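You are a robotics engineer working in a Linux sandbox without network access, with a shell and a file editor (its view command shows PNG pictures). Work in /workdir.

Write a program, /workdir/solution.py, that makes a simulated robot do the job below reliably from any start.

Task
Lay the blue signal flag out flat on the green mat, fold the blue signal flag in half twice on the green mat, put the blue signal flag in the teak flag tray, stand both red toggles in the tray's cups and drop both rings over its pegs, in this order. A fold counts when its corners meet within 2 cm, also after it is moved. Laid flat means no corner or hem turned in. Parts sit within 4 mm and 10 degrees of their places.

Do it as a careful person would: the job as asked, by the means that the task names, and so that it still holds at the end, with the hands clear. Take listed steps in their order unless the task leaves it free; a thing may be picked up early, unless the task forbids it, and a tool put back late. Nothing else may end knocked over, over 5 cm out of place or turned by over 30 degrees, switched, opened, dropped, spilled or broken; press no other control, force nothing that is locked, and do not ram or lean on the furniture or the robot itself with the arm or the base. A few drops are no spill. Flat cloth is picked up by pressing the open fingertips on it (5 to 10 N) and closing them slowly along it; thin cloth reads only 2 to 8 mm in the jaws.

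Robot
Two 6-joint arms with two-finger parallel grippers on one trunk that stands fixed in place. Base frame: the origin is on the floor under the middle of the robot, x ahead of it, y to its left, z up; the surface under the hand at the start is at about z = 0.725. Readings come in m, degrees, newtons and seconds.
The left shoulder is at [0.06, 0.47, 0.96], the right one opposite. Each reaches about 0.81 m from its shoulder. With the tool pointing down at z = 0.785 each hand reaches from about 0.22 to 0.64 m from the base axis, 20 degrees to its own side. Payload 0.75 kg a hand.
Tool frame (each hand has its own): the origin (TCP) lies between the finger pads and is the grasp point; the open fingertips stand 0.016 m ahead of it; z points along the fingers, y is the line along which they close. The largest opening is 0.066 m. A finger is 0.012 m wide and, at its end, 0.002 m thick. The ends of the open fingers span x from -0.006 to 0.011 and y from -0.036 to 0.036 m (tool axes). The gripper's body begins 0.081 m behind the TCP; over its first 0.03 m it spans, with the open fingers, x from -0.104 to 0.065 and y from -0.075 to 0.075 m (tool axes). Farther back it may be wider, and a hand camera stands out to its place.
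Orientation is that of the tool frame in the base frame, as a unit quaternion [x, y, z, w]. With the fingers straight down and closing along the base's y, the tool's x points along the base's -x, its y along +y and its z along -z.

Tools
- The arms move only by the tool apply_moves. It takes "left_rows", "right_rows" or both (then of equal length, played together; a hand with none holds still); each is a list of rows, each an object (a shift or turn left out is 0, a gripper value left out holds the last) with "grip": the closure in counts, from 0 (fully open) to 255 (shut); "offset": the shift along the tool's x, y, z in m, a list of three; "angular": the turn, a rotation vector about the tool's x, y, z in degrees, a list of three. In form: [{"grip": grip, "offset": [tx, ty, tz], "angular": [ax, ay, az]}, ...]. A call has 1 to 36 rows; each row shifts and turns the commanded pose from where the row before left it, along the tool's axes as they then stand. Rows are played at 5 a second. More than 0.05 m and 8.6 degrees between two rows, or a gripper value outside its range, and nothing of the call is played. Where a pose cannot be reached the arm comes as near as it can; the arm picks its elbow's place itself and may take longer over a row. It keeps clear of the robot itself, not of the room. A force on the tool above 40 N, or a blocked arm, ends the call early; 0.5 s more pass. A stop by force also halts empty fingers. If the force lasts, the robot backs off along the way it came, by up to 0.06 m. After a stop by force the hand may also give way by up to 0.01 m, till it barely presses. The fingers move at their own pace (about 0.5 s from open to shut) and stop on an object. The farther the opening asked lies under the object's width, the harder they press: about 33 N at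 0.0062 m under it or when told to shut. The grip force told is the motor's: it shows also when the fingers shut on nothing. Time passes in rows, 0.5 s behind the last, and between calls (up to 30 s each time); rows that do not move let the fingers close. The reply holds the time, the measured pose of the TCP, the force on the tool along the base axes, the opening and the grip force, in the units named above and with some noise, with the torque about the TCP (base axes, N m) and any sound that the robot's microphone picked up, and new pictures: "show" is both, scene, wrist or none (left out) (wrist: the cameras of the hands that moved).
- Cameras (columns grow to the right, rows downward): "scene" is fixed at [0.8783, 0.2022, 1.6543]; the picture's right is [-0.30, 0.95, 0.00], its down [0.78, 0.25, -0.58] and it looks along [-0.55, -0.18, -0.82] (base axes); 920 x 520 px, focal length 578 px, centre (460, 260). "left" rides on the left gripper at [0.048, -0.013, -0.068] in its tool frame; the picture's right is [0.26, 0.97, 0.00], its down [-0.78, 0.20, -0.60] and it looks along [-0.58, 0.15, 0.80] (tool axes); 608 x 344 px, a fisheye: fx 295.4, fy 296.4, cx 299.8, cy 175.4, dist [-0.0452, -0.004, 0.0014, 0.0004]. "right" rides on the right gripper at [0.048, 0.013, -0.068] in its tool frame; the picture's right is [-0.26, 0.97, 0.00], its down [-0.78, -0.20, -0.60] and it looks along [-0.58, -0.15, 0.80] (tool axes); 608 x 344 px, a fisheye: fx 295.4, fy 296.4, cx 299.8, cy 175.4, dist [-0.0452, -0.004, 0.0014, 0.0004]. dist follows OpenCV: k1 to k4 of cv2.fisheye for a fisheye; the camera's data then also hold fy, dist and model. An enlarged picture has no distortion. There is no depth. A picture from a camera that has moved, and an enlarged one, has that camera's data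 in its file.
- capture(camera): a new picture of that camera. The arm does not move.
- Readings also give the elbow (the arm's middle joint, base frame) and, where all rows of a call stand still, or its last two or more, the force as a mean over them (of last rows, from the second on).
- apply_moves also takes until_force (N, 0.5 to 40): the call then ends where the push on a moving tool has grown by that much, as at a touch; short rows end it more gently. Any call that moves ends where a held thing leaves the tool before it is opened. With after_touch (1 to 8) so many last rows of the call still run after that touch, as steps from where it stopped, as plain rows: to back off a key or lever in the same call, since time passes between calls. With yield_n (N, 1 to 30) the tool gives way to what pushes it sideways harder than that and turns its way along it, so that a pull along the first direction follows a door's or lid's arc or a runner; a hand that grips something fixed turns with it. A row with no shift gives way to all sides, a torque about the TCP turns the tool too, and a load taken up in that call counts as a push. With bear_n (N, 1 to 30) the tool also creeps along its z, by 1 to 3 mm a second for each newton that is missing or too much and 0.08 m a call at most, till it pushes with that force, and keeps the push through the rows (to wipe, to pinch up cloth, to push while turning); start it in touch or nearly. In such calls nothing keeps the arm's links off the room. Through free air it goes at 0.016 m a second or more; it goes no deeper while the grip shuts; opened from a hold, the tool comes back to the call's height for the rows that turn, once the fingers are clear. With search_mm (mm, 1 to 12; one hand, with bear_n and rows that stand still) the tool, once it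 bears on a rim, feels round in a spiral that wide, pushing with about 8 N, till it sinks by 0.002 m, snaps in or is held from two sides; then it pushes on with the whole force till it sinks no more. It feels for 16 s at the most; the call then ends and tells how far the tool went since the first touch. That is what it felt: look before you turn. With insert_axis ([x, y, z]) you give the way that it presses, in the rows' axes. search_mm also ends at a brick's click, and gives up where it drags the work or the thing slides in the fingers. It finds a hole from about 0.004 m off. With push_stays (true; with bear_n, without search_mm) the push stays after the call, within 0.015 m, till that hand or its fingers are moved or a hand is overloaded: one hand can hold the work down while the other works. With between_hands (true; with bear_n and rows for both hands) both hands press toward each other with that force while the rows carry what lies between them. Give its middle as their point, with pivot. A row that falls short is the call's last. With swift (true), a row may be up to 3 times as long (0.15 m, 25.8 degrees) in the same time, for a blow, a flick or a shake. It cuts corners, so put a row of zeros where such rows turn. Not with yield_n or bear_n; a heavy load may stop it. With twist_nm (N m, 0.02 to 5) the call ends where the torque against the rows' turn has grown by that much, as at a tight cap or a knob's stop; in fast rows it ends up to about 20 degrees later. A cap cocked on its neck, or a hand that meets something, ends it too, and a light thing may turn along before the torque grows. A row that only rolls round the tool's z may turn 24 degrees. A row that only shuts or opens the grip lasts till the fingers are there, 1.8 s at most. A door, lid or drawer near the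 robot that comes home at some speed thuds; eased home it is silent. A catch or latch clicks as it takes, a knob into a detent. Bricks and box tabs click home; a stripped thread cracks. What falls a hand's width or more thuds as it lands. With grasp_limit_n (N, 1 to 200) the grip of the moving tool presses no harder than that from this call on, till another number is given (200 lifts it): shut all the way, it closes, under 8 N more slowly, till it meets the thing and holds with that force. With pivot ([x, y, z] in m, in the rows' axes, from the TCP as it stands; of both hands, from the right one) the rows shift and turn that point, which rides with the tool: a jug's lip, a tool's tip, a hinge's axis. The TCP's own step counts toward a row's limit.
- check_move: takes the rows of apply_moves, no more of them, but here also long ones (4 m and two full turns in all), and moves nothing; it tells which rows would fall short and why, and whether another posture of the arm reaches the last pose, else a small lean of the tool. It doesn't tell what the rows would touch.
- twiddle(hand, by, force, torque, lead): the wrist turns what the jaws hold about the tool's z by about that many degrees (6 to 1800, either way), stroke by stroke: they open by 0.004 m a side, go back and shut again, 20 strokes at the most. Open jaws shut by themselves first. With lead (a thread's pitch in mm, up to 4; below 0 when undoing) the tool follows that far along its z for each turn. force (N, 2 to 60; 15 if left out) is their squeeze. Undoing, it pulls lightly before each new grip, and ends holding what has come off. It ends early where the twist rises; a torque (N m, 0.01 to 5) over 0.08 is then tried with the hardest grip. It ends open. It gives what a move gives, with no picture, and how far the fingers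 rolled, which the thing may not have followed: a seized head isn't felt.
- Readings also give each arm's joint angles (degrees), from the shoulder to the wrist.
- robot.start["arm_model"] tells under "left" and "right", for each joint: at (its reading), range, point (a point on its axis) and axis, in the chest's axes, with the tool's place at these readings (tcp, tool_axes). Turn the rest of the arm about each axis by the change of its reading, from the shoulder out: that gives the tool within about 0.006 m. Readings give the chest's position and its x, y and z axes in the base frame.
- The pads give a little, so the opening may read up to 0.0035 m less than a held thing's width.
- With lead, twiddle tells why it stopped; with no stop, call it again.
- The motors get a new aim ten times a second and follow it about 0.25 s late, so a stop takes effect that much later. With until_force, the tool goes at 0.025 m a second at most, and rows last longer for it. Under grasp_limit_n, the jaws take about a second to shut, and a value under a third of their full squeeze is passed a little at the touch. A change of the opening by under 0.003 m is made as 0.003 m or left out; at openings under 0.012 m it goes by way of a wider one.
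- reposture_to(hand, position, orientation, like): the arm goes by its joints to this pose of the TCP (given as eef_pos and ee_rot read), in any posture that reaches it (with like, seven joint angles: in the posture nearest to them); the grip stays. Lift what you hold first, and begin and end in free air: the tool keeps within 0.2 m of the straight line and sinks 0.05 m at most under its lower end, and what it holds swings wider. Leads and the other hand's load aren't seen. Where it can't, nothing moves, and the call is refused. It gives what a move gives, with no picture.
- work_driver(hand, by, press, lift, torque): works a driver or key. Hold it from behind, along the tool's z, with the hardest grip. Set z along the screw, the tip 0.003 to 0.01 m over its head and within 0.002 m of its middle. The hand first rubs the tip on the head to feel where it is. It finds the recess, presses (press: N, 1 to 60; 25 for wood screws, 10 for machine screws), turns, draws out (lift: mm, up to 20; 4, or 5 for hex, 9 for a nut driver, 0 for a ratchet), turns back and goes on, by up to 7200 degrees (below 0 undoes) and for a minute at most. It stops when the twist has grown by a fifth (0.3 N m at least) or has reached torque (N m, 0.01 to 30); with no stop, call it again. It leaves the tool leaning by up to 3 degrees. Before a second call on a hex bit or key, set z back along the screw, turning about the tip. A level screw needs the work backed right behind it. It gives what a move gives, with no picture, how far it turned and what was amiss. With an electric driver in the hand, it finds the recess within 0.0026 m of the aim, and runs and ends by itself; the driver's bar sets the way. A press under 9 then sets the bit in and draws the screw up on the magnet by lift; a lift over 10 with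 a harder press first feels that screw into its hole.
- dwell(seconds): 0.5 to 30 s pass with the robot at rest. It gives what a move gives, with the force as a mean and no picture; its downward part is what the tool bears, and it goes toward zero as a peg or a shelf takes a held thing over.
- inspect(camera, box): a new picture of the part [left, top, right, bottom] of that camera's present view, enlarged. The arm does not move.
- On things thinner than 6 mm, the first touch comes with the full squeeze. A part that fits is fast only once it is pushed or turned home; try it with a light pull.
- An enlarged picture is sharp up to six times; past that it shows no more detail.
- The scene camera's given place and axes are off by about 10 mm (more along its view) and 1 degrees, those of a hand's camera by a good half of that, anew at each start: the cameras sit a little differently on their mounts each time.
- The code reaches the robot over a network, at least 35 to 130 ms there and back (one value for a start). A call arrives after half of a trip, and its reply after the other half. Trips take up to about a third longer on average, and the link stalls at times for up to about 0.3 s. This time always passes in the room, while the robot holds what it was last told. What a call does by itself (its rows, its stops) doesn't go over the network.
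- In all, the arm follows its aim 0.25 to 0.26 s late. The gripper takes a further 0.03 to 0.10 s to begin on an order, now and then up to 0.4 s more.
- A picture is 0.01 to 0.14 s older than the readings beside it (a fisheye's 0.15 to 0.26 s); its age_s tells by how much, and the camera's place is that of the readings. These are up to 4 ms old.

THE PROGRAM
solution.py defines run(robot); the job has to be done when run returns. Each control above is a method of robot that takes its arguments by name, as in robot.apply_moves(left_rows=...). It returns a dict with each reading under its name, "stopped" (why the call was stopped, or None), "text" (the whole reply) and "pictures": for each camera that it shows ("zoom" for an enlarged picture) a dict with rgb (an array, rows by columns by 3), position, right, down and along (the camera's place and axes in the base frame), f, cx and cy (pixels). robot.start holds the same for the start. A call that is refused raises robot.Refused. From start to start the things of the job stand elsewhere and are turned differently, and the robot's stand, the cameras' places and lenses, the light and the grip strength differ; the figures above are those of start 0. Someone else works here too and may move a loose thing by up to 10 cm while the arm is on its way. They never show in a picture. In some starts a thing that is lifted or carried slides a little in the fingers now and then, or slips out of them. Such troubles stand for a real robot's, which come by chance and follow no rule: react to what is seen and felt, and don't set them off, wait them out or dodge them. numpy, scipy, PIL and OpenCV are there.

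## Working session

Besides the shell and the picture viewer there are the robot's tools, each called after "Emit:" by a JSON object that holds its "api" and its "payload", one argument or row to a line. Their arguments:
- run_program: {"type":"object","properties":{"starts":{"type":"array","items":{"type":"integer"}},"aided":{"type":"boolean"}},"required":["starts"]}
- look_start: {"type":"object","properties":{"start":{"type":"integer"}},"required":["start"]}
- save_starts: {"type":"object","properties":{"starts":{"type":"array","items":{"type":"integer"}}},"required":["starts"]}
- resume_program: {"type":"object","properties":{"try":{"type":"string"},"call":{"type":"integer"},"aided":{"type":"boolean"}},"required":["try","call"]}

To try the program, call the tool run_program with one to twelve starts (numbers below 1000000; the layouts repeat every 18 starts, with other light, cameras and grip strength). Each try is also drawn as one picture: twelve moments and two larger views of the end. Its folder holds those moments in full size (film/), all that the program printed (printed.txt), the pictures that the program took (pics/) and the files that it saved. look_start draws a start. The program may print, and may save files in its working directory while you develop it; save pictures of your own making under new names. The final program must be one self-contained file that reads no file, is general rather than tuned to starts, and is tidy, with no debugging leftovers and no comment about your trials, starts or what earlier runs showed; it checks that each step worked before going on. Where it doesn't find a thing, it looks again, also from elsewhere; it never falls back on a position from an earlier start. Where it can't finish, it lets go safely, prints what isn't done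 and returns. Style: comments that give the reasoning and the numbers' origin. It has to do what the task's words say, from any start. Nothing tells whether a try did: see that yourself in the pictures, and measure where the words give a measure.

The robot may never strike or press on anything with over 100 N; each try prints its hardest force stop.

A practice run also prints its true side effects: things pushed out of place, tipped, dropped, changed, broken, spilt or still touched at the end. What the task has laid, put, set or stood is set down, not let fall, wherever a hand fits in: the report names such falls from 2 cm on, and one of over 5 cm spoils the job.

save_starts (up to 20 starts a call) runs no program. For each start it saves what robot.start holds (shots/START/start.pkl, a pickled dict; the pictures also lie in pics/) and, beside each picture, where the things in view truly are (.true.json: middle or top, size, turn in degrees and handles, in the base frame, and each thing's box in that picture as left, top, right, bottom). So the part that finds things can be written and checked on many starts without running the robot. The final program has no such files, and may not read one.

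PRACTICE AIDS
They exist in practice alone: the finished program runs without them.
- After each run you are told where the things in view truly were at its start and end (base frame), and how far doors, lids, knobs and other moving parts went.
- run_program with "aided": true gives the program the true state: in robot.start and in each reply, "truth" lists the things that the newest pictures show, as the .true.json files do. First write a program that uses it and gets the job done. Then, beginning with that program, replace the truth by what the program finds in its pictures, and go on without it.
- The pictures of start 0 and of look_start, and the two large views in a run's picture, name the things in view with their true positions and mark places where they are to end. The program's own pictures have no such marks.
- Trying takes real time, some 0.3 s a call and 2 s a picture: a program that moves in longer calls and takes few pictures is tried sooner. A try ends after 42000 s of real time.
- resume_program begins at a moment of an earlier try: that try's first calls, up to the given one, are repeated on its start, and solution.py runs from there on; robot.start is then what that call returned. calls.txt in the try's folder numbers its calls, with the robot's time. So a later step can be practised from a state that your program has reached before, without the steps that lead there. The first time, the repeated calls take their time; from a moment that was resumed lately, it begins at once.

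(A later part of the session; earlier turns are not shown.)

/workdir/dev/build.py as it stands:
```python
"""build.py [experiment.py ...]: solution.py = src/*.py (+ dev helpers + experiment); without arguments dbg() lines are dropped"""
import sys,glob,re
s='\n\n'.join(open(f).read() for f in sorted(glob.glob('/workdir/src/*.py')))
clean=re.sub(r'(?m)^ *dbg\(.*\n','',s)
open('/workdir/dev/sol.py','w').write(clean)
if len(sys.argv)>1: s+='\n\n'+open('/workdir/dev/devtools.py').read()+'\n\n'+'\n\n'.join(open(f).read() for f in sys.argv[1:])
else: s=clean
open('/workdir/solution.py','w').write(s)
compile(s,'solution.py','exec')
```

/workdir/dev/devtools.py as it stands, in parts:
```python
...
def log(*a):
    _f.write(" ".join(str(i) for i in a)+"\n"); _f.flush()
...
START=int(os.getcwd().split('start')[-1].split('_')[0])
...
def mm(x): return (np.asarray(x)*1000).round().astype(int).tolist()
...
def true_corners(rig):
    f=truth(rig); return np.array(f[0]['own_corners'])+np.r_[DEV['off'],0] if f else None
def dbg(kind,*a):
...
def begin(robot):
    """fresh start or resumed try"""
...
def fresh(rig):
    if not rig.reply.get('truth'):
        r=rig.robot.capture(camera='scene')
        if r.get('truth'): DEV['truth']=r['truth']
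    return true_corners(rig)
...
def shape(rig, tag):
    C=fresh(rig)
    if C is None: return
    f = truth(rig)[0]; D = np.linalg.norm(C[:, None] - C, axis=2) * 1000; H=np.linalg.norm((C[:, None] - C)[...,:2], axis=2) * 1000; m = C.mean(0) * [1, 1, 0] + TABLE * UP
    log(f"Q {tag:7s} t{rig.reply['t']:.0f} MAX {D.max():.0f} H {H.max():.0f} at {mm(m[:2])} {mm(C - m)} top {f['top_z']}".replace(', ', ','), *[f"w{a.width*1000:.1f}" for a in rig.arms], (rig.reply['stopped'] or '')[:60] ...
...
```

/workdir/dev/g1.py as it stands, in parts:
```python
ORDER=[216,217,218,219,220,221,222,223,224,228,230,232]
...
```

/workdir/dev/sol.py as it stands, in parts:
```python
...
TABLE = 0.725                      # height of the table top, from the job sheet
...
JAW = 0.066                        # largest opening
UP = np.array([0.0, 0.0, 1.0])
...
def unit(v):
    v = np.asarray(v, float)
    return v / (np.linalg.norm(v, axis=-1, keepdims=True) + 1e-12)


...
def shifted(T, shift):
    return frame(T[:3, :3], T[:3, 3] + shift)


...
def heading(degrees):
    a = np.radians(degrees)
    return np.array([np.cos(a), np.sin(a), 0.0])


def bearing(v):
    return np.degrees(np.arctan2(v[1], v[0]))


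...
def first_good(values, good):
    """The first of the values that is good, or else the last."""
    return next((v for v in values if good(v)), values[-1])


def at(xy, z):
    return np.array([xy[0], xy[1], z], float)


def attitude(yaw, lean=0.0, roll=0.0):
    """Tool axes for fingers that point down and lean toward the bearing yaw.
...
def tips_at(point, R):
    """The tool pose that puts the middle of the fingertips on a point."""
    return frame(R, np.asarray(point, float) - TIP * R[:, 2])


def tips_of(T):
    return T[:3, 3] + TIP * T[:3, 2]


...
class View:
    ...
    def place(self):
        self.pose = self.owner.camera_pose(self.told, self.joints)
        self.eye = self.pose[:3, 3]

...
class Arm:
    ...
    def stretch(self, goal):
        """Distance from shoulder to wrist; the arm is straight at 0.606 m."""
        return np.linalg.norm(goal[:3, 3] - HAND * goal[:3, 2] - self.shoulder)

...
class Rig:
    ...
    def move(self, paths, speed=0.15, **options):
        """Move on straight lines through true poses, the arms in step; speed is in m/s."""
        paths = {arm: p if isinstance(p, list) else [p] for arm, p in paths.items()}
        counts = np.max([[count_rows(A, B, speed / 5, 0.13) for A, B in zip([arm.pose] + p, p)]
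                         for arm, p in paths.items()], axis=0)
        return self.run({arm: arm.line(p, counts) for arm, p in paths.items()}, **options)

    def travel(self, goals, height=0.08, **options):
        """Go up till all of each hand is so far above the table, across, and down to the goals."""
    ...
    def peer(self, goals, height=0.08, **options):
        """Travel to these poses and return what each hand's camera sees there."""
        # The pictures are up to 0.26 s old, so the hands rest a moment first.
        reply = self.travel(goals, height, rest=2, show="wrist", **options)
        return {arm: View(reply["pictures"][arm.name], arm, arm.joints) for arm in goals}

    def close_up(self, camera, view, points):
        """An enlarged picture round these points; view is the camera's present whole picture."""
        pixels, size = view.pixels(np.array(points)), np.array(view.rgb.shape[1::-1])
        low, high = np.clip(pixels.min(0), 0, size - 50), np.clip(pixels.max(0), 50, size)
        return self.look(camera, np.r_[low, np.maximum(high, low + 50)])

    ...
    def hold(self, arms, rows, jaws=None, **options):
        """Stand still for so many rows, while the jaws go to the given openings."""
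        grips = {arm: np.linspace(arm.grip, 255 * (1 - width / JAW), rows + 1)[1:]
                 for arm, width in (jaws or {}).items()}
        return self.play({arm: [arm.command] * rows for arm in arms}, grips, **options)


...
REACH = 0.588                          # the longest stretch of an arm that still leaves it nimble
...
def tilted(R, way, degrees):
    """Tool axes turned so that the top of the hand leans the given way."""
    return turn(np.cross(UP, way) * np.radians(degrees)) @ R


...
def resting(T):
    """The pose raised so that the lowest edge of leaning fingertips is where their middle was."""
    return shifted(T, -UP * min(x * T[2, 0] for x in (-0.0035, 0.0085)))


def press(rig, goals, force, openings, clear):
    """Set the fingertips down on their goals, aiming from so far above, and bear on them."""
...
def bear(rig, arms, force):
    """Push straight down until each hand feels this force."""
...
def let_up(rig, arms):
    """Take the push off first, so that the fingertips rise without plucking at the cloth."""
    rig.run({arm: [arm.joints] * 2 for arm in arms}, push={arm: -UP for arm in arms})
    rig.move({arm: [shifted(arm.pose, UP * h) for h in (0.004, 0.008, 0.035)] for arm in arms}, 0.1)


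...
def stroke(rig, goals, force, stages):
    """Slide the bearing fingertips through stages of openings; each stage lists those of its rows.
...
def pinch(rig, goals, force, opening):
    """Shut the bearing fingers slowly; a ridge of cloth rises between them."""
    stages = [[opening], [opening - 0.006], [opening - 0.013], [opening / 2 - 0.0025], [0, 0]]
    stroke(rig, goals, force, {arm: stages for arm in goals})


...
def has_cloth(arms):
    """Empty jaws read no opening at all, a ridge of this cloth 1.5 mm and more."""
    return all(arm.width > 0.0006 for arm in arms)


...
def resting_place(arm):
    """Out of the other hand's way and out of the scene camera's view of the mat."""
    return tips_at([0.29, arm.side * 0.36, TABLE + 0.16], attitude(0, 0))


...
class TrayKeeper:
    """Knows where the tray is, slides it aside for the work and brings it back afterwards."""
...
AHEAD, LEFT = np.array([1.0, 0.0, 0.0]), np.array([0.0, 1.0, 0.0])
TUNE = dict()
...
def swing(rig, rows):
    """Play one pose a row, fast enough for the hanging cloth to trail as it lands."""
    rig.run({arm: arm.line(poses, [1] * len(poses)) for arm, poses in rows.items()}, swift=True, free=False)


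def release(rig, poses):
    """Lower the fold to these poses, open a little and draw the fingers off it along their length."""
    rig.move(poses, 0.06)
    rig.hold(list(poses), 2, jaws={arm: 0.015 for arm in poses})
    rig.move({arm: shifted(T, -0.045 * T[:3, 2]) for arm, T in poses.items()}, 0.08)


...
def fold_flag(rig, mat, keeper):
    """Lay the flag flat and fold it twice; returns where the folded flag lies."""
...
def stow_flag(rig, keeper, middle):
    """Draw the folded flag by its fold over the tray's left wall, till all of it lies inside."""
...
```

```bash
cd /workdir; cat > dev/g2.py <<'EOF'
S1={'fast':[(115,112,22),(196,52,16),(222,25,9),(228,14,6)]}
S2={'fast':[(0,185,30),(115,130,20),(205,58,4),(240,22,-8),(275,8,-22)]}
LIFT=[(0,20),(0,60),(0.05,110),(0.2,155),(0.45,185),(0.72,198),(0.92,198),(1,190)]

def second_fold(rig, mat, left, right):
    arm, other = (rig.right, rig.left) if mat.place[1] < 0.02 else (rig.left, rig.right)
    opening, force, yaw = 0.065, 10.0, bearing(left - right) - 90
    spot = (left + right) / 2 - TUNE['back'] * heading(yaw) + TUNE['ybias'] * LEFT
    lean = first_good(range(0, 30, 2), lambda lean: arm.stretch(tips_at(spot + [0, 0, 0.05], attitude(yaw, lean))) < REACH - 0.005)
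    aim = goal = tips_at(spot, attitude(yaw, lean))
    rig.travel({other: resting_place(other), arm: shifted(goal, UP * 0.05)}, 0.07, jaws={arm: opening})
    for attempt in range(3):
        press(rig, {arm: aim}, force, {arm: opening}, 0.012)
        miss = (tips_of(arm.pose) - spot) * [1, 1, 0]
        C = true_corners(rig); log('   off', mm(miss[:2]), 'lower', mm(tips_of(arm.pose)[1] - C[:2, 1].mean()), 'upper', mm(tips_of(arm.pose)[1] - C[2:, 1].mean()))
        if abs(miss[1]) < 0.002 or attempt == 2:
            break
        aim = shifted(aim, -0.6 * miss)
        let_up(rig, [arm])
    pinch(rig, {arm: goal}, force, opening)
    taken, end = arm.pose, -0.05 if arm is rig.left else -0.15
    log('   lean', lean); shape(rig, 'pinched')

    def hand(xy, height, yaw, tilt, lean=0.0):
        def pose(give):
            return tips_at(at(xy, TABLE + height), tilted(attitude(yaw, lean), -LEFT, tilt - arm.side * give))
        return pose(first_good(range(0, 50, 2), lambda give: arm.stretch(pose(give)) < REACH - 0.01))

    x = mat.place[0] - 0.05; sw = TUNE['swing2']; p0 = tips_of(taken)[:2]; p1 = np.array([x, end + sw[-1][0] / 1000])
    rows = [hand(p0 + s * (p1 - p0), h / 1000, yaw * (1 - s), s * sw[0][2], lean * (1 - s)) for s, h in LIFT]
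    rows += [hand([x, end + (sw[-1][0] - way) / 1000], height / 1000, 0, tilt) for way, height, tilt in sw[:1] * TUNE['rest'] + sw[1:]]
    rig.run({arm: [arm.joints]}, push={arm: -UP}, **TUNE['limit'])
    log('   grip', arm.width, rig.reply[arm.name + '_grasp_force'])
    if not has_cloth([arm]):
        release(rig, {arm: shifted(arm.pose, UP * 0.01)})
        return None
    swing(rig, {arm: rows[:-1]}); log('   swung', arm.width, rig.reply[arm.name + '_grasp_force'], rig.reply['stopped'])
    rig.move({arm: rows[-1]}, 0.06, grasp_limit_n=200)
    rig.hold([arm], 2, jaws={arm: 0.015})
    rig.move({arm: shifted(rows[-1], -0.045 * rows[-1][:3, 2])}, 0.08)
    dbg('shape', rig, 'FOLD2'); DEV['K'] = np.array([x + TUNE['back'], end + 0.152, TABLE]); DEV['arm'] = arm
    return np.array([x - 0.01, end + 0.07, TABLE])

def over(arm, point, yaw, least=10):
    lean = first_good(range(least, 36, 2), lambda lean: arm.stretch(tips_at(point, attitude(yaw, lean))) < REACH - 0.005)
    return attitude(yaw, lean)

def view_tips(rig, arm, tag, u, K):
    other = rig.left if arm is rig.right else rig.right
    p = K + UP * 0.06 + arm.side * u * -0.005
    v = rig.peer({arm: tips_at(p, over(arm, p, bearing(-arm.side * u), 12)), other: resting_place(other)}, 0.06, jaws={arm: JAW})[arm]
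    dbg('keep', rig, tag, v, rig.close_up(arm, v, [K + [x, y, 0] for x in (-0.06, 0.06) for y in (-0.06, 0.06)]))

def squeeze(rig, arm, u, pull, z=0.0, force=9.0):
    C3 = fresh(rig); C = C3 * [1, 1, 0] + (TABLE + z) * UP; t = np.cross(UP, u)
    log('   rad', mm((C - C.mean(0)) @ u), 'tan', mm((C - C.mean(0)) @ t))
    pairs_ = [(np.linalg.norm(C[i] - C[j]), i, j) for i in range(4) for j in range(i) if abs((C[i] - C[j]) @ t) > 1.0 * abs((C[i] - C[j]) @ u)]
    if not pairs_ or max(pairs_)[0] < 0.010: log('   nothing to squeeze'); return False
    d, i, j = max(pairs_); e = unit(C[i] - C[j]); e *= np.sign(e @ t)
    opening = min(JAW, d + 0.006); out = np.cross(e, UP)
    mid = (C[i] + C[j]) / 2 - 0.009 * u
    R = over(arm, mid + u * pull + UP * 0.03, bearing(-arm.side * out)); goal = tips_at(at(mid - 0.0085 * R[:, 0], TABLE + z), R)
    log('   squeeze', i, j, mm(d), 'out', round(bearing(out)), 'pull', pull, 'lean', round(np.degrees(np.arccos(-R[2, 2]))))
    low = resting(goal)
    rig.move({arm: shifted(low, UP * 0.04 - u * 0.014)}, 0.15, jaws={arm: opening})
    rig.move({arm: shifted(low, UP * 0.02 - u * 0.014)}, 0.07)
    rig.move({arm: shifted(low, UP * 0.009 - u * 0.007)}, 0.04)
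    rig.move({arm: shifted(low, UP * 0.0005)}, 0.03, free=False)
    bear(rig, [arm], force); aim(rig, {arm: goal})
    stroke(rig, {arm: goal}, force, {arm: [[opening]]}); dbg('wrist', rig, 'down', arm); shape(rig, 'down')
    start = tips_of(arm.pose); n = 3 if opening > 0.03 else 2
    for s in np.arange(1, n + 1) / n:
        width = opening + s * (0.003 - opening)
        tips = at(start + u * pull * s, tips_of(arm.pose)[2])
        if rig.move({arm: tips_at(tips, R)}, 0.03, push={arm: force * (0.4 * u - UP)}, jaws={arm: width})['stopped']:
            arm.push = np.zeros(3); bear(rig, [arm], force)
        stroke(rig, {arm: goal}, force, {arm: [[width]]})
    shape(rig, 'shut')
    rig.run({arm: [arm.joints] * 2}, push={arm: -UP}, jaws={arm: 0.012})
    rig.move({arm: [shifted(arm.pose, UP * h) for h in (0.004, 0.008, 0.035)]}, 0.1)
    return True

@guarded
def run(robot):
    rig,mat=begin(robot); keeper=TrayKeeper(rig); k=ORDER.index(START)
    rest=[0,3][k%2]; limit=[{},{'grasp_limit_n':12}][k//2%2]; back=[0.045,0.055,0.065][k//4]; log('mode',rest,limit,back)
    TUNE.update(bias=(0.003,0.003),swing1=S1['fast'],swing2=S2['fast'],ybias=0.001,back=back,rest=rest,limit=limit)
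    middle=fold_flag(rig,mat,keeper)
    u=heading(56); arm=DEV['arm']; K=DEV['K']
    for n in range(3):
        view_tips(rig,arm,'tips',u,K)
        if np.ptp(fresh(rig),axis=0).max()>0.09: return
        if not squeeze(rig,arm,u,0.02): break
        shape(rig,f'SQ{n}'); K=at(fresh(rig).mean(0),TABLE)
    else: view_tips(rig,arm,'tips',u,K)
    stow_flag(rig,keeper,middle); log('STOWED',rig.reply['t'])
    view_tips(rig,rig.right,'traytips',heading(56+keeper.tray.yaw),at(fresh(rig).mean(0),TABLE+0.006))
EOF
python3 dev/build.py dev/g2.py && python3 dev/lint.py; cat dev/dry8.py | head -60; python3 dev/dry8.py 216 0.0 2>&1 | tail -30
```

```text
import sys,os; st=int(sys.argv[1]); d=f'/tmp/fake_start{st}'; os.makedirs(d,exist_ok=True); os.chdir(d); sys.path[:0]=['/workdir','/workdir/dev']
import solution as S, numpy as np
from fake import Fake
f=Fake(st); f.S=S; f.arms={h:S.Arm(h,f.start) for h in('left','right')}
for a in f.arms.values(): a.felt=0
f.start['stopped']=f.r['stopped']=None
S.STIFFNESS=S.STIFFNESS*1e4; S.STICTION=S.STICTION*1e-3; S.bear=lambda *a:None
y=float(sys.argv[2])
S.choose_place=lambda rig,mat: np.array([0.27,y])
def lf(rig,mat,place):
    c=S.corners_from([S.at([0.42+w[0]*0.15,y+w[1]*0.189],0.725) for w in S.DIAGONALS]); S.view_sides(rig,c); return c
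S.lay_flat=lf
class K:
    def __init__(s,r): s.tray=S.Tray([0.4,y-0.38,0.2])
    def find(s): return s.tray
    def make_room(s,*a): pass
S.TrayKeeper=K
S.Corner.seen=lambda s,*a,**k:s; S.Corner.upper=lambda s,v:None
ff=S.folded_flag
def folded(rig,m):
    try: ff(rig,m)
    except S.Trouble: pass
    return np.array([[m[0]+a,m[1]+b,0.737] for a in np.arange(-.07,.07,.005) for b in np.arange(-.09,.09,.005)])
S.folded_flag=folded
S.Arm.width=property(lambda s:0.002,lambda s,v:None)
S.fresh=lambda rig: np.array([[0.33,0.02,0.725],[0.34,0.03,0.725],[0.32,0.01,0.725],[0.33,0.02,0.725]])+[0,0.09*(y>0.01),0]; S.shape=S.pinched=lambda *a:None
S.run(f); print(''.join(l for l in open('log.txt') if not l.startswith(('Q ','P ','PINCH','     stroke','   V'))))
mode 0 {} 0.045
   aim l[-0.   0.   1.2] r[-0.  -0.   1.2]
   off [0, 0] lower -14 upper 7
   lean 0
   grip 0.002 0.1
   swung 0.002 0.1 None
   rad [0, 14, -14, 0] tan [0, -3, 3, 0]
   nothing to squeeze
   bundle [360, -83] [140, 175] 0 inside 0.0
   bundle [423, -368] [140, 175] 0 inside 1.0
STOWED 65.20000000000034
```

```bash
cd /workdir; sed -i 's/\[\[0.33,0.02,0.725\],\[0.34,0.03,0.725\],\[0.32,0.01,0.725\],\[0.33,0.02,0.725\]\]/[[0.42,0.0,0.725],[0.41,0.015,0.725],[0.44,-0.015,0.725],[0.42,0.0,0.725]]/' dev/dry8.py; for a in "216 0.0" "230 -0.06" "228 0.075" "218 0.02"; do python3 dev/dry8.py $a 2>&1 | tail -14 | cut -c1-150 | awk 'NR<9 || /UNREACH|Trace|Error|TROUB|STOW/'; done
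```

```text
   swung 0.002 0.1 None
   rad [-1, 5, -3, -1] tan [2, 19, -23, 2]
   squeeze 2 1 42 out 45 pull 0.02 lean 10
   aim r[-0.  0.  2.]
   rad [-1, 5, -3, -1] tan [2, 19, -23, 2]
   squeeze 2 1 42 out 45 pull 0.02 lean 10
   aim r[-0. -0.  2.]
   rad [-1, 5, -3, -1] tan [2, 19, -23, 2]
STOWED 103.60000000000011
   swung 0.002 0.2 None
   rad [-1, 5, -3, -1] tan [2, 19, -23, 2]
   squeeze 2 1 42 out 45 pull 0.02 lean 10
   aim r[-0.  0.  2.]
   rad [-1, 5, -3, -1] tan [2, 19, -23, 2]
   squeeze 2 1 42 out 45 pull 0.02 lean 10
   aim r[-0.  0.  2.]
   rad [-1, 5, -3, -1] tan [2, 19, -23, 2]
STOWED 104.80000000000013
   swung 0.002 0.0 None
   rad [-1, 5, -3, -1] tan [2, 19, -23, 2]
   squeeze 2 1 42 out 45 pull 0.02 lean 10
   aim l[-0.  0.  2.]
   rad [-1, 5, -3, -1] tan [2, 19, -23, 2]
   squeeze 2 1 42 out 45 pull 0.02 lean 10
   aim l[-0.  0.  2.]
   rad [-1, 5, -3, -1] tan [2, 19, -23, 2]
STOWED 107.60000000000004
   swung 0.002 0.1 None
   rad [-1, 5, -3, -1] tan [2, 19, -23, 2]
   squeeze 2 1 42 out 45 pull 0.02 lean 10
   aim l[-0.  0.  2.]
   rad [-1, 5, -3, -1] tan [2, 19, -23, 2]
   squeeze 2 1 42 out 45 pull 0.02 lean 10
   aim l[-0.  0.  2.]
   rad [-1, 5, -3, -1] tan [2, 19, -23, 2]
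STOWED 107.40000000000003
```

Emit:
{"api": "run_program", "payload": {
  "starts": [216,217,218,219,220,221,222,223,224,228,230,232],
  "aided": true
}}

```text
start 216: the program ran to its end; ended at 148 s after 113 calls; force stops 0; side effects: none; picture: runs/046_start216/film.png
truly, at the start (base frame, m): blue signal flag middle [0.416, 0.02, 0.732], its own corners [[0.277, 0.141, 0.725], [0.268, -0.113, 0.736], [0.568, -0.105, 0.725], [0.572, 0.09, 0.727]], 63% lying open; green mat top [0.415, 0.005, 0.725], turned -90.0 degrees; teak flag tray inside top [0.408, -0.359, 0.731], turned -66.0 degrees; teak flag tray middle [0.385, -0.369, 0.741], turned -66.0 degrees; flag toggle middle [0.268, 0.445, 0.747], turned 27.0 degrees; halyard ring middle [0.282, 0.4, 0.735], turned -65.0 degrees; flag toggle middle [0.329, 0.341, 0.756], turned -42.0 degrees; halyard ring middle [0.374, 0.336, 0.737], turned -177.0 degrees; toggle board middle [0.314, 0.325, 0.733], turned -98.0 degrees
truly, at the end (base frame, m): blue signal flag middle [0.428, -0.452, 0.738], its own corners [[0.449, -0.364, 0.735], [0.443, -0.371, 0.733], [0.442, -0.366, 0.733], [0.452, -0.375, 0.742]], 16% lying open; green mat top [0.415, 0.005, 0.725], turned -90.0 degrees; teak flag tray inside top [0.424, -0.43, 0.731], turned -67.0 degrees; teak flag tray middle [0.401, -0.44, 0.741], turned -67.0 degrees; flag toggle middle [0.268, 0.445, 0.747], turned 27.0 degrees; halyard ring middle [0.282, 0.4, 0.735], turned -65.0 degrees; flag toggle middle [0.329, 0.341, 0.756], turned -42.0 degrees; halyard ring middle [0.374, 0.336, 0.737], turned -177.0 degrees; toggle board middle [0.314, 0.325, 0.733], turned -98.0 degrees

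start 217: the program ran to its end; ended at 172 s after 132 calls; force stops 0; side effects: none; picture: runs/046_start217/film.png
truly, at the start (base frame, m): blue signal flag middle [0.466, -0.03, 0.732], its own corners [[0.327, 0.091, 0.725], [0.318, -0.163, 0.736], [0.618, -0.155, 0.725], [0.622, 0.04, 0.727]], 63% lying open; green mat top [0.465, -0.045, 0.725], turned -90.0 degrees; teak flag tray inside top [0.512, -0.373, 0.731], turned -96.0 degrees; teak flag tray middle [0.487, -0.371, 0.741], turned -96.0 degrees; flag toggle middle [0.302, 0.32, 0.734], turned 84.0 degrees; halyard ring middle [0.382, 0.382, 0.728], turned -20.0 degrees; flag toggle middle [0.498, 0.3, 0.734], turned -92.0 degrees; halyard ring middle [0.351, 0.215, 0.737], turned 100.0 degrees; toggle board middle [0.394, 0.277, 0.733], turned -94.0 degrees
truly, at the end (base frame, m): blue signal flag middle [0.5, -0.453, 0.739], its own corners [[0.535, -0.386, 0.735], [0.532, -0.388, 0.731], [0.55, -0.387, 0.737], [0.556, -0.408, 0.742]], 16% lying open; green mat top [0.465, -0.045, 0.725], turned -90.0 degrees; teak flag tray inside top [0.51, -0.429, 0.731], turned -96.0 degrees; teak flag tray middle [0.486, -0.426, 0.741], turned -96.0 degrees; flag toggle middle [0.302, 0.32, 0.734], turned 84.0 degrees; halyard ring middle [0.382, 0.382, 0.728], turned -20.0 degrees; flag toggle middle [0.498, 0.3, 0.734], turned -92.0 degrees; halyard ring middle [0.351, 0.215, 0.737], turned 100.0 degrees; toggle board middle [0.394, 0.277, 0.733], turned -94.0 degrees; teak scrubbing brush middle [0.945, -0.415, 0.745], turned -97.0 degrees

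start 218: the program ran to its end; ended at 151 s after 117 calls; force stops 0; side effects: none; picture: runs/046_start218/film.png
truly, at the start (base frame, m): blue signal flag middle [0.416, 0.07, 0.732], its own corners [[0.277, 0.191, 0.725], [0.268, -0.063, 0.736], [0.568, -0.055, 0.725], [0.572, 0.14, 0.727]], 63% lying open; green mat top [0.415, 0.055, 0.725], turned -90.0 degrees; teak flag tray inside top [0.47, -0.278, 0.731], turned -106.0 degrees; teak flag tray middle [0.446, -0.271, 0.741], turned -106.0 degrees; flag toggle middle [0.272, 0.475, 0.747], turned -56.0 degrees; halyard ring middle [0.261, 0.421, 0.728], turned -168.0 degrees; flag toggle middle [0.381, 0.326, 0.756], turned -105.0 degrees; halyard ring middle [0.289, 0.363, 0.737], turned -153.0 degrees; toggle board middle [0.35, 0.385, 0.733], turned -90.0 degrees
truly, at the end (base frame, m): blue signal flag middle [0.396, 0.097, 0.733], its own corners [[0.462, 0.162, 0.727], [0.455, 0.166, 0.726], [0.456, 0.159, 0.726], [0.455, 0.161, 0.73]], 18% lying open; green mat top [0.415, 0.055, 0.725], turned -90.0 degrees; teak flag tray inside top [0.468, -0.419, 0.731], turned -106.0 degrees; teak flag tray middle [0.444, -0.413, 0.741], turned -106.0 degrees; flag toggle middle [0.272, 0.475, 0.747], turned -56.0 degrees; halyard ring middle [0.261, 0.421, 0.728], turned -168.0 degrees; flag toggle middle [0.381, 0.326, 0.756], turned -105.0 degrees; halyard ring middle [0.289, 0.363, 0.737], turned -153.0 degrees; toggle board middle [0.35, 0.385, 0.733], turned -90.0 degrees
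TROUBLE a place is out of reach

start 219: the program ran to its end; ended at 161 s after 127 calls; force stops 0; side effects: none; picture: runs/046_start219/film.png
truly, at the start (base frame, m): blue signal flag middle [0.416, -0.03, 0.732], its own corners [[0.277, 0.091, 0.725], [0.268, -0.163, 0.736], [0.568, -0.155, 0.725], [0.572, 0.04, 0.727]], 63% lying open; green mat top [0.415, -0.045, 0.725], turned -90.0 degrees; teak flag tray inside top [0.394, -0.436, 0.731], turned -101.0 degrees; teak flag tray middle [0.369, -0.431, 0.741], turned -101.0 degrees; flag toggle middle [0.297, 0.31, 0.734], turned -86.0 degrees; halyard ring middle [0.353, 0.386, 0.728], turned -95.0 degrees; flag toggle middle [0.429, 0.309, 0.756], turned 125.0 degrees; halyard ring middle [0.327, 0.241, 0.737], turned 90.0 degrees; toggle board middle [0.389, 0.27, 0.733], turned -91.0 degrees
truly, at the end (base frame, m): blue signal flag middle [0.416, -0.474, 0.739], its own corners [[0.483, -0.407, 0.742], [0.481, -0.413, 0.736], [0.48, -0.413, 0.732], [0.479, -0.415, 0.741]], 17% lying open; green mat top [0.415, -0.045, 0.725], turned -90.0 degrees; teak flag tray inside top [0.432, -0.447, 0.731], turned -100.0 degrees; teak flag tray middle [0.408, -0.442, 0.741], turned -100.0 degrees; flag toggle middle [0.297, 0.31, 0.734], turned -86.0 degrees; halyard ring middle [0.353, 0.386, 0.728], turned -95.0 degrees; flag toggle middle [0.429, 0.309, 0.756], turned 125.0 degrees; halyard ring middle [0.327, 0.241, 0.737], turned 90.0 degrees; toggle board middle [0.389, 0.27, 0.733], turned -91.0 degrees; teak scrubbing brush middle [0.895, -0.415, 0.745], turned -97.0 degrees

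start 220: the program ran to its end; ended at 174 s after 130 calls; force stops 0; side effects: none; picture: runs/046_start220/film.png
truly, at the start (base frame, m): blue signal flag middle [0.416, -0.03, 0.732], its own corners [[0.277, 0.091, 0.725], [0.268, -0.163, 0.736], [0.568, -0.155, 0.725], [0.572, 0.04, 0.727]], 63% lying open; green mat top [0.415, -0.045, 0.725], turned -90.0 degrees; teak flag tray inside top [0.422, -0.342, 0.731], turned -88.0 degrees; teak flag tray middle [0.397, -0.343, 0.741], turned -88.0 degrees; flag toggle middle [0.364, 0.338, 0.756], turned -177.0 degrees; halyard ring middle [0.373, 0.386, 0.728], turned -152.0 degrees; flag toggle middle [0.33, 0.276, 0.756], turned 63.0 degrees; halyard ring middle [0.31, 0.213, 0.737], turned 137.0 degrees; toggle board middle [0.345, 0.278, 0.733], turned -84.0 degrees
truly, at the end (base frame, m): blue signal flag middle [0.413, -0.452, 0.74], its own corners [[0.462, -0.385, 0.739], [0.464, -0.382, 0.735], [0.467, -0.39, 0.733], [0.459, -0.391, 0.743]], 15% lying open; green mat top [0.415, -0.045, 0.725], turned -90.0 degrees; teak flag tray inside top [0.42, -0.418, 0.731], turned -88.0 degrees; teak flag tray middle [0.395, -0.419, 0.741], turned -88.0 degrees; flag toggle middle [0.364, 0.338, 0.756], turned -177.0 degrees; halyard ring middle [0.373, 0.386, 0.728], turned -152.0 degrees; flag toggle middle [0.33, 0.276, 0.756], turned 63.0 degrees; halyard ring middle [0.31, 0.213, 0.737], turned 137.0 degrees; toggle board middle [0.345, 0.278, 0.733], turned -84.0 degrees; teak scrubbing brush middle [0.895, -0.415, 0.745], turned -97.0 degrees

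start 221: the program ran to its end; ended at 125 s after 83 calls; force stops 0; side effects: none; picture: runs/046_start221/film.png
truly, at the start (base frame, m): blue signal flag middle [0.416, -0.03, 0.732], its own corners [[0.277, 0.091, 0.725], [0.268, -0.163, 0.736], [0.568, -0.155, 0.725], [0.572, 0.04, 0.727]], 63% lying open; green mat top [0.415, -0.045, 0.725], turned -90.0 degrees; teak flag tray inside top [0.41, -0.312, 0.731], turned -85.0 degrees; teak flag tray middle [0.385, -0.314, 0.741], turned -85.0 degrees; flag toggle middle [0.276, 0.396, 0.747], turned 141.0 degrees; halyard ring middle [0.334, 0.378, 0.728], turned -102.0 degrees; flag toggle middle [0.368, 0.281, 0.756], turned 175.0 degrees; halyard ring middle [0.416, 0.356, 0.734], turned -18.0 degrees; toggle board middle [0.35, 0.285, 0.733], turned -90.0 degrees
truly, at the end (base frame, m): blue signal flag middle [0.414, -0.433, 0.738], its own corners [[0.471, -0.341, 0.738], [0.47, -0.339, 0.738], [0.477, -0.339, 0.731], [0.466, -0.348, 0.744]], 21% lying open; green mat top [0.415, -0.045, 0.725], turned -90.0 degrees; teak flag tray inside top [0.417, -0.414, 0.731], turned -86.0 degrees; teak flag tray middle [0.392, -0.416, 0.741], turned -86.0 degrees; flag toggle middle [0.276, 0.396, 0.747], turned 141.0 degrees; halyard ring middle [0.334, 0.378, 0.728], turned -102.0 degrees; flag toggle middle [0.368, 0.281, 0.756], turned 175.0 degrees; halyard ring middle [0.416, 0.356, 0.734], turned -18.0 degrees; toggle board middle [0.35, 0.285, 0.733], turned -90.0 degrees; teak scrubbing brush middle [0.895, -0.415, 0.745], turned -97.0 degrees

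start 222: the program ran to its end; ended at 149 s after 114 calls; force stops 0; side effects: none; picture: runs/046_start222/film.png
truly, at the start (base frame, m): blue signal flag middle [0.416, -0.03, 0.732], its own corners [[0.277, 0.091, 0.725], [0.268, -0.163, 0.736], [0.568, -0.155, 0.725], [0.572, 0.04, 0.727]], 63% lying open; green mat top [0.415, -0.045, 0.725], turned -90.0 degrees; teak flag tray inside top [0.438, -0.355, 0.731], turned -107.0 degrees; teak flag tray middle [0.414, -0.348, 0.741], turned -107.0 degrees; flag toggle middle [0.255, 0.336, 0.734], turned 96.0 degrees; halyard ring middle [0.384, 0.367, 0.728], turned 154.0 degrees; flag toggle middle [0.446, 0.286, 0.734], turned 96.0 degrees; halyard ring middle [0.39, 0.223, 0.737], turned 133.0 degrees; toggle board middle [0.35, 0.285, 0.733], turned -90.0 degrees
truly, at the end (base frame, m): blue signal flag middle [0.423, -0.482, 0.738], its own corners [[0.487, -0.423, 0.737], [0.484, -0.435, 0.732], [0.496, -0.434, 0.74], [0.48, -0.432, 0.746]], 16% lying open; green mat top [0.415, -0.045, 0.725], turned -90.0 degrees; teak flag tray inside top [0.438, -0.458, 0.731], turned -107.0 degrees; teak flag tray middle [0.414, -0.451, 0.741], turned -107.0 degrees; flag toggle middle [0.255, 0.336, 0.734], turned 96.0 degrees; halyard ring middle [0.384, 0.367, 0.728], turned 154.0 degrees; flag toggle middle [0.446, 0.286, 0.734], turned 96.0 degrees; halyard ring middle [0.39, 0.223, 0.737], turned 133.0 degrees; toggle board middle [0.35, 0.285, 0.733], turned -90.0 degrees; teak scrubbing brush middle [0.895, -0.415, 0.745], turned -97.0 degrees; winch grease tin middle [0.9, -0.58, 0.745], turned -70.0 degrees

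start 223: the program ran to its end; ended at 179 s after 140 calls; force stops 0; side effects: none; picture: runs/046_start223/film.png
truly, at the start (base frame, m): blue signal flag middle [0.416, 0.07, 0.733], its own corners [[0.277, 0.192, 0.725], [0.267, -0.061, 0.735], [0.565, -0.05, 0.743], [0.572, 0.14, 0.727]], 62% lying open; green mat top [0.415, 0.055, 0.725], turned -90.0 degrees; teak flag tray inside top [0.468, -0.207, 0.731], turned -70.0 degrees; teak flag tray middle [0.445, -0.216, 0.741], turned -70.0 degrees; flag toggle middle [0.323, 0.516, 0.747], turned -12.0 degrees; halyard ring middle [0.268, 0.481, 0.728], turned -68.0 degrees; flag toggle middle [0.355, 0.326, 0.756], turned 142.0 degrees; halyard ring middle [0.403, 0.383, 0.737], turned -159.0 degrees; toggle board middle [0.352, 0.358, 0.733], turned -88.0 degrees
truly, at the end (base frame, m): blue signal flag middle [0.471, -0.409, 0.738], its own corners [[0.476, -0.316, 0.737], [0.48, -0.326, 0.733], [0.487, -0.326, 0.732], [0.476, -0.318, 0.737]], 17% lying open; green mat top [0.415, 0.055, 0.725], turned -90.0 degrees; teak flag tray inside top [0.476, -0.373, 0.731], turned -70.0 degrees; teak flag tray middle [0.453, -0.381, 0.741], turned -70.0 degrees; flag toggle middle [0.323, 0.516, 0.747], turned -12.0 degrees; halyard ring middle [0.268, 0.481, 0.728], turned -68.0 degrees; flag toggle middle [0.355, 0.326, 0.756], turned 142.0 degrees; halyard ring middle [0.403, 0.383, 0.737], turned -159.0 degrees; toggle board middle [0.352, 0.358, 0.733], turned -88.0 degrees; teak scrubbing brush middle [0.895, -0.315, 0.745], turned -97.0 degrees

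start 224: the program ran to its end; ended at 136 s after 98 calls; force stops 0; side effects: none; picture: runs/046_start224/film.png
truly, at the start (base frame, m): blue signal flag middle [0.416, -0.03, 0.732], its own corners [[0.277, 0.091, 0.725], [0.268, -0.163, 0.736], [0.568, -0.155, 0.725], [0.572, 0.04, 0.727]], 63% lying open; green mat top [0.415, -0.045, 0.725], turned -90.0 degrees; teak flag tray inside top [0.459, -0.347, 0.731], turned -100.0 degrees; teak flag tray middle [0.434, -0.343, 0.741], turned -100.0 degrees; flag toggle middle [0.34, 0.346, 0.756], turned -167.0 degrees; halyard ring middle [0.254, 0.368, 0.728], turned -29.0 degrees; flag toggle middle [0.36, 0.224, 0.756], turned -50.0 degrees; halyard ring middle [0.286, 0.218, 0.735], turned -90.0 degrees; toggle board middle [0.35, 0.285, 0.733], turned -90.0 degrees
truly, at the end (base frame, m): blue signal flag middle [0.451, -0.471, 0.738], its own corners [[0.519, -0.412, 0.738], [0.52, -0.407, 0.737], [0.517, -0.407, 0.735], [0.518, -0.412, 0.744]], 17% lying open; green mat top [0.415, -0.045, 0.725], turned -90.0 degrees; teak flag tray inside top [0.459, -0.439, 0.731], turned -100.0 degrees; teak flag tray middle [0.434, -0.434, 0.741], turned -100.0 degrees; flag toggle middle [0.34, 0.346, 0.756], turned -167.0 degrees; halyard ring middle [0.254, 0.368, 0.728], turned -29.0 degrees; flag toggle middle [0.36, 0.224, 0.756], turned -50.0 degrees; halyard ring middle [0.286, 0.218, 0.735], turned -90.0 degrees; toggle board middle [0.35, 0.285, 0.733], turned -90.0 degrees; teak scrubbing brush middle [0.895, -0.415, 0.745], turned -97.0 degrees; winch grease tin middle [0.9, -0.58, 0.745], turned -70.0 degrees

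start 228: the program ran to its end; ended at 159 s after 115 calls; force stops 0; side effects: none; picture: runs/046_start228/film.png
truly, at the start (base frame, m): blue signal flag middle [0.416, 0.12, 0.732], its own corners [[0.277, 0.241, 0.725], [0.268, -0.013, 0.736], [0.568, -0.005, 0.725], [0.572, 0.19, 0.727]], 63% lying open; green mat top [0.415, 0.105, 0.725], turned -90.0 degrees; teak flag tray inside top [0.432, -0.278, 0.731], turned -93.0 degrees; teak flag tray middle [0.407, -0.277, 0.741], turned -93.0 degrees; flag toggle middle [0.259, 0.498, 0.747], turned 37.0 degrees; halyard ring middle [0.362, 0.527, 0.728], turned -75.0 degrees; flag toggle middle [0.326, 0.372, 0.756], turned 173.0 degrees; halyard ring middle [0.32, 0.439, 0.737], turned 144.0 degrees; toggle board middle [0.35, 0.435, 0.733], turned -90.0 degrees
truly, at the end (base frame, m): blue signal flag middle [0.413, -0.376, 0.738], its own corners [[0.469, -0.304, 0.744], [0.472, -0.307, 0.737], [0.475, -0.31, 0.735], [0.466, -0.302, 0.745]], 16% lying open; green mat top [0.415, 0.105, 0.725], turned -90.0 degrees; teak flag tray inside top [0.429, -0.338, 0.731], turned -93.0 degrees; teak flag tray middle [0.404, -0.337, 0.741], turned -93.0 degrees; flag toggle middle [0.259, 0.498, 0.747], turned 37.0 degrees; halyard ring middle [0.362, 0.527, 0.728], turned -75.0 degrees; flag toggle middle [0.326, 0.372, 0.756], turned 173.0 degrees; halyard ring middle [0.32, 0.439, 0.737], turned 144.0 degrees; toggle board middle [0.35, 0.435, 0.733], turned -90.0 degrees; teak scrubbing brush middle [0.895, -0.265, 0.745], turned -97.0 degrees

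start 230: the program ran to its end; ended at 120 s after 91 calls; force stops 0; side effects: none; picture: runs/046_start230/film.png
truly, at the start (base frame, m): blue signal flag middle [0.466, -0.08, 0.732], its own corners [[0.327, 0.041, 0.725], [0.318, -0.213, 0.736], [0.618, -0.205, 0.725], [0.622, -0.01, 0.727]], 63% lying open; green mat top [0.465, -0.095, 0.725], turned -90.0 degrees; teak flag tray inside top [0.493, -0.411, 0.731], turned -72.0 degrees; teak flag tray middle [0.469, -0.418, 0.741], turned -72.0 degrees; flag toggle middle [0.437, 0.36, 0.747], turned -60.0 degrees; halyard ring middle [0.351, 0.316, 0.728], turned 21.0 degrees; flag toggle middle [0.305, 0.219, 0.734], turned 82.0 degrees; halyard ring middle [0.39, 0.246, 0.741], turned 167.0 degrees; toggle board middle [0.4, 0.235, 0.733], turned -90.0 degrees
truly, at the end (base frame, m): blue signal flag middle [0.424, -0.06, 0.728], its own corners [[0.283, 0.124, 0.725], [0.281, -0.244, 0.737], [0.563, -0.246, 0.725], [0.551, 0.125, 0.744]], 94% lying open; green mat top [0.465, -0.095, 0.725], turned -90.0 degrees; teak flag tray inside top [0.496, -0.452, 0.731], turned -73.0 degrees; teak flag tray middle [0.472, -0.459, 0.741], turned -73.0 degrees; flag toggle middle [0.437, 0.36, 0.747], turned -60.0 degrees; halyard ring middle [0.351, 0.316, 0.728], turned 21.0 degrees; flag toggle middle [0.305, 0.219, 0.734], turned 82.0 degrees; halyard ring middle [0.39, 0.246, 0.741], turned 167.0 degrees; toggle board middle [0.4, 0.235, 0.733], turned -90.0 degrees
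TROUBLE the flag does not lie flat

start 232: the program ran to its end; ended at 174 s after 132 calls; force stops 0; side effects: none; picture: runs/046_start232/film.png
truly, at the start (base frame, m): blue signal flag middle [0.416, 0.12, 0.732], its own corners [[0.277, 0.241, 0.725], [0.268, -0.013, 0.736], [0.568, -0.005, 0.725], [0.572, 0.19, 0.727]], 63% lying open; green mat top [0.415, 0.105, 0.725], turned -90.0 degrees; teak flag tray inside top [0.39, -0.242, 0.731], turned -84.0 degrees; teak flag tray middle [0.365, -0.245, 0.741], turned -84.0 degrees; flag toggle middle [0.323, 0.539, 0.747], turned 119.0 degrees; halyard ring middle [0.299, 0.465, 0.742], turned 133.0 degrees; flag toggle middle [0.326, 0.34, 0.734], turned 2.0 degrees; halyard ring middle [0.318, 0.403, 0.744], turned -90.0 degrees; toggle board middle [0.35, 0.435, 0.733], turned -90.0 degrees
truly, at the end (base frame, m): blue signal flag middle [0.449, 0.077, 0.728], its own corners [[0.347, 0.277, 0.725], [0.305, -0.097, 0.735], [0.564, -0.116, 0.725], [0.568, 0.253, 0.734]], 84% lying open; green mat top [0.415, 0.105, 0.725], turned -90.0 degrees; teak flag tray inside top [0.414, -0.335, 0.731], turned -83.0 degrees; teak flag tray middle [0.389, -0.338, 0.741], turned -83.0 degrees; flag toggle middle [0.323, 0.539, 0.747], turned 119.0 degrees; halyard ring middle [0.299, 0.465, 0.742], turned 133.0 degrees; flag toggle middle [0.326, 0.34, 0.734], turned 2.0 degrees; halyard ring middle [0.318, 0.403, 0.744], turned -90.0 degrees; toggle board middle [0.35, 0.435, 0.733], turned -90.0 degrees; teak scrubbing brush middle [0.895, -0.265, 0.745], turned -97.0 degrees
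TROUBLE the flag does not lie flat
```

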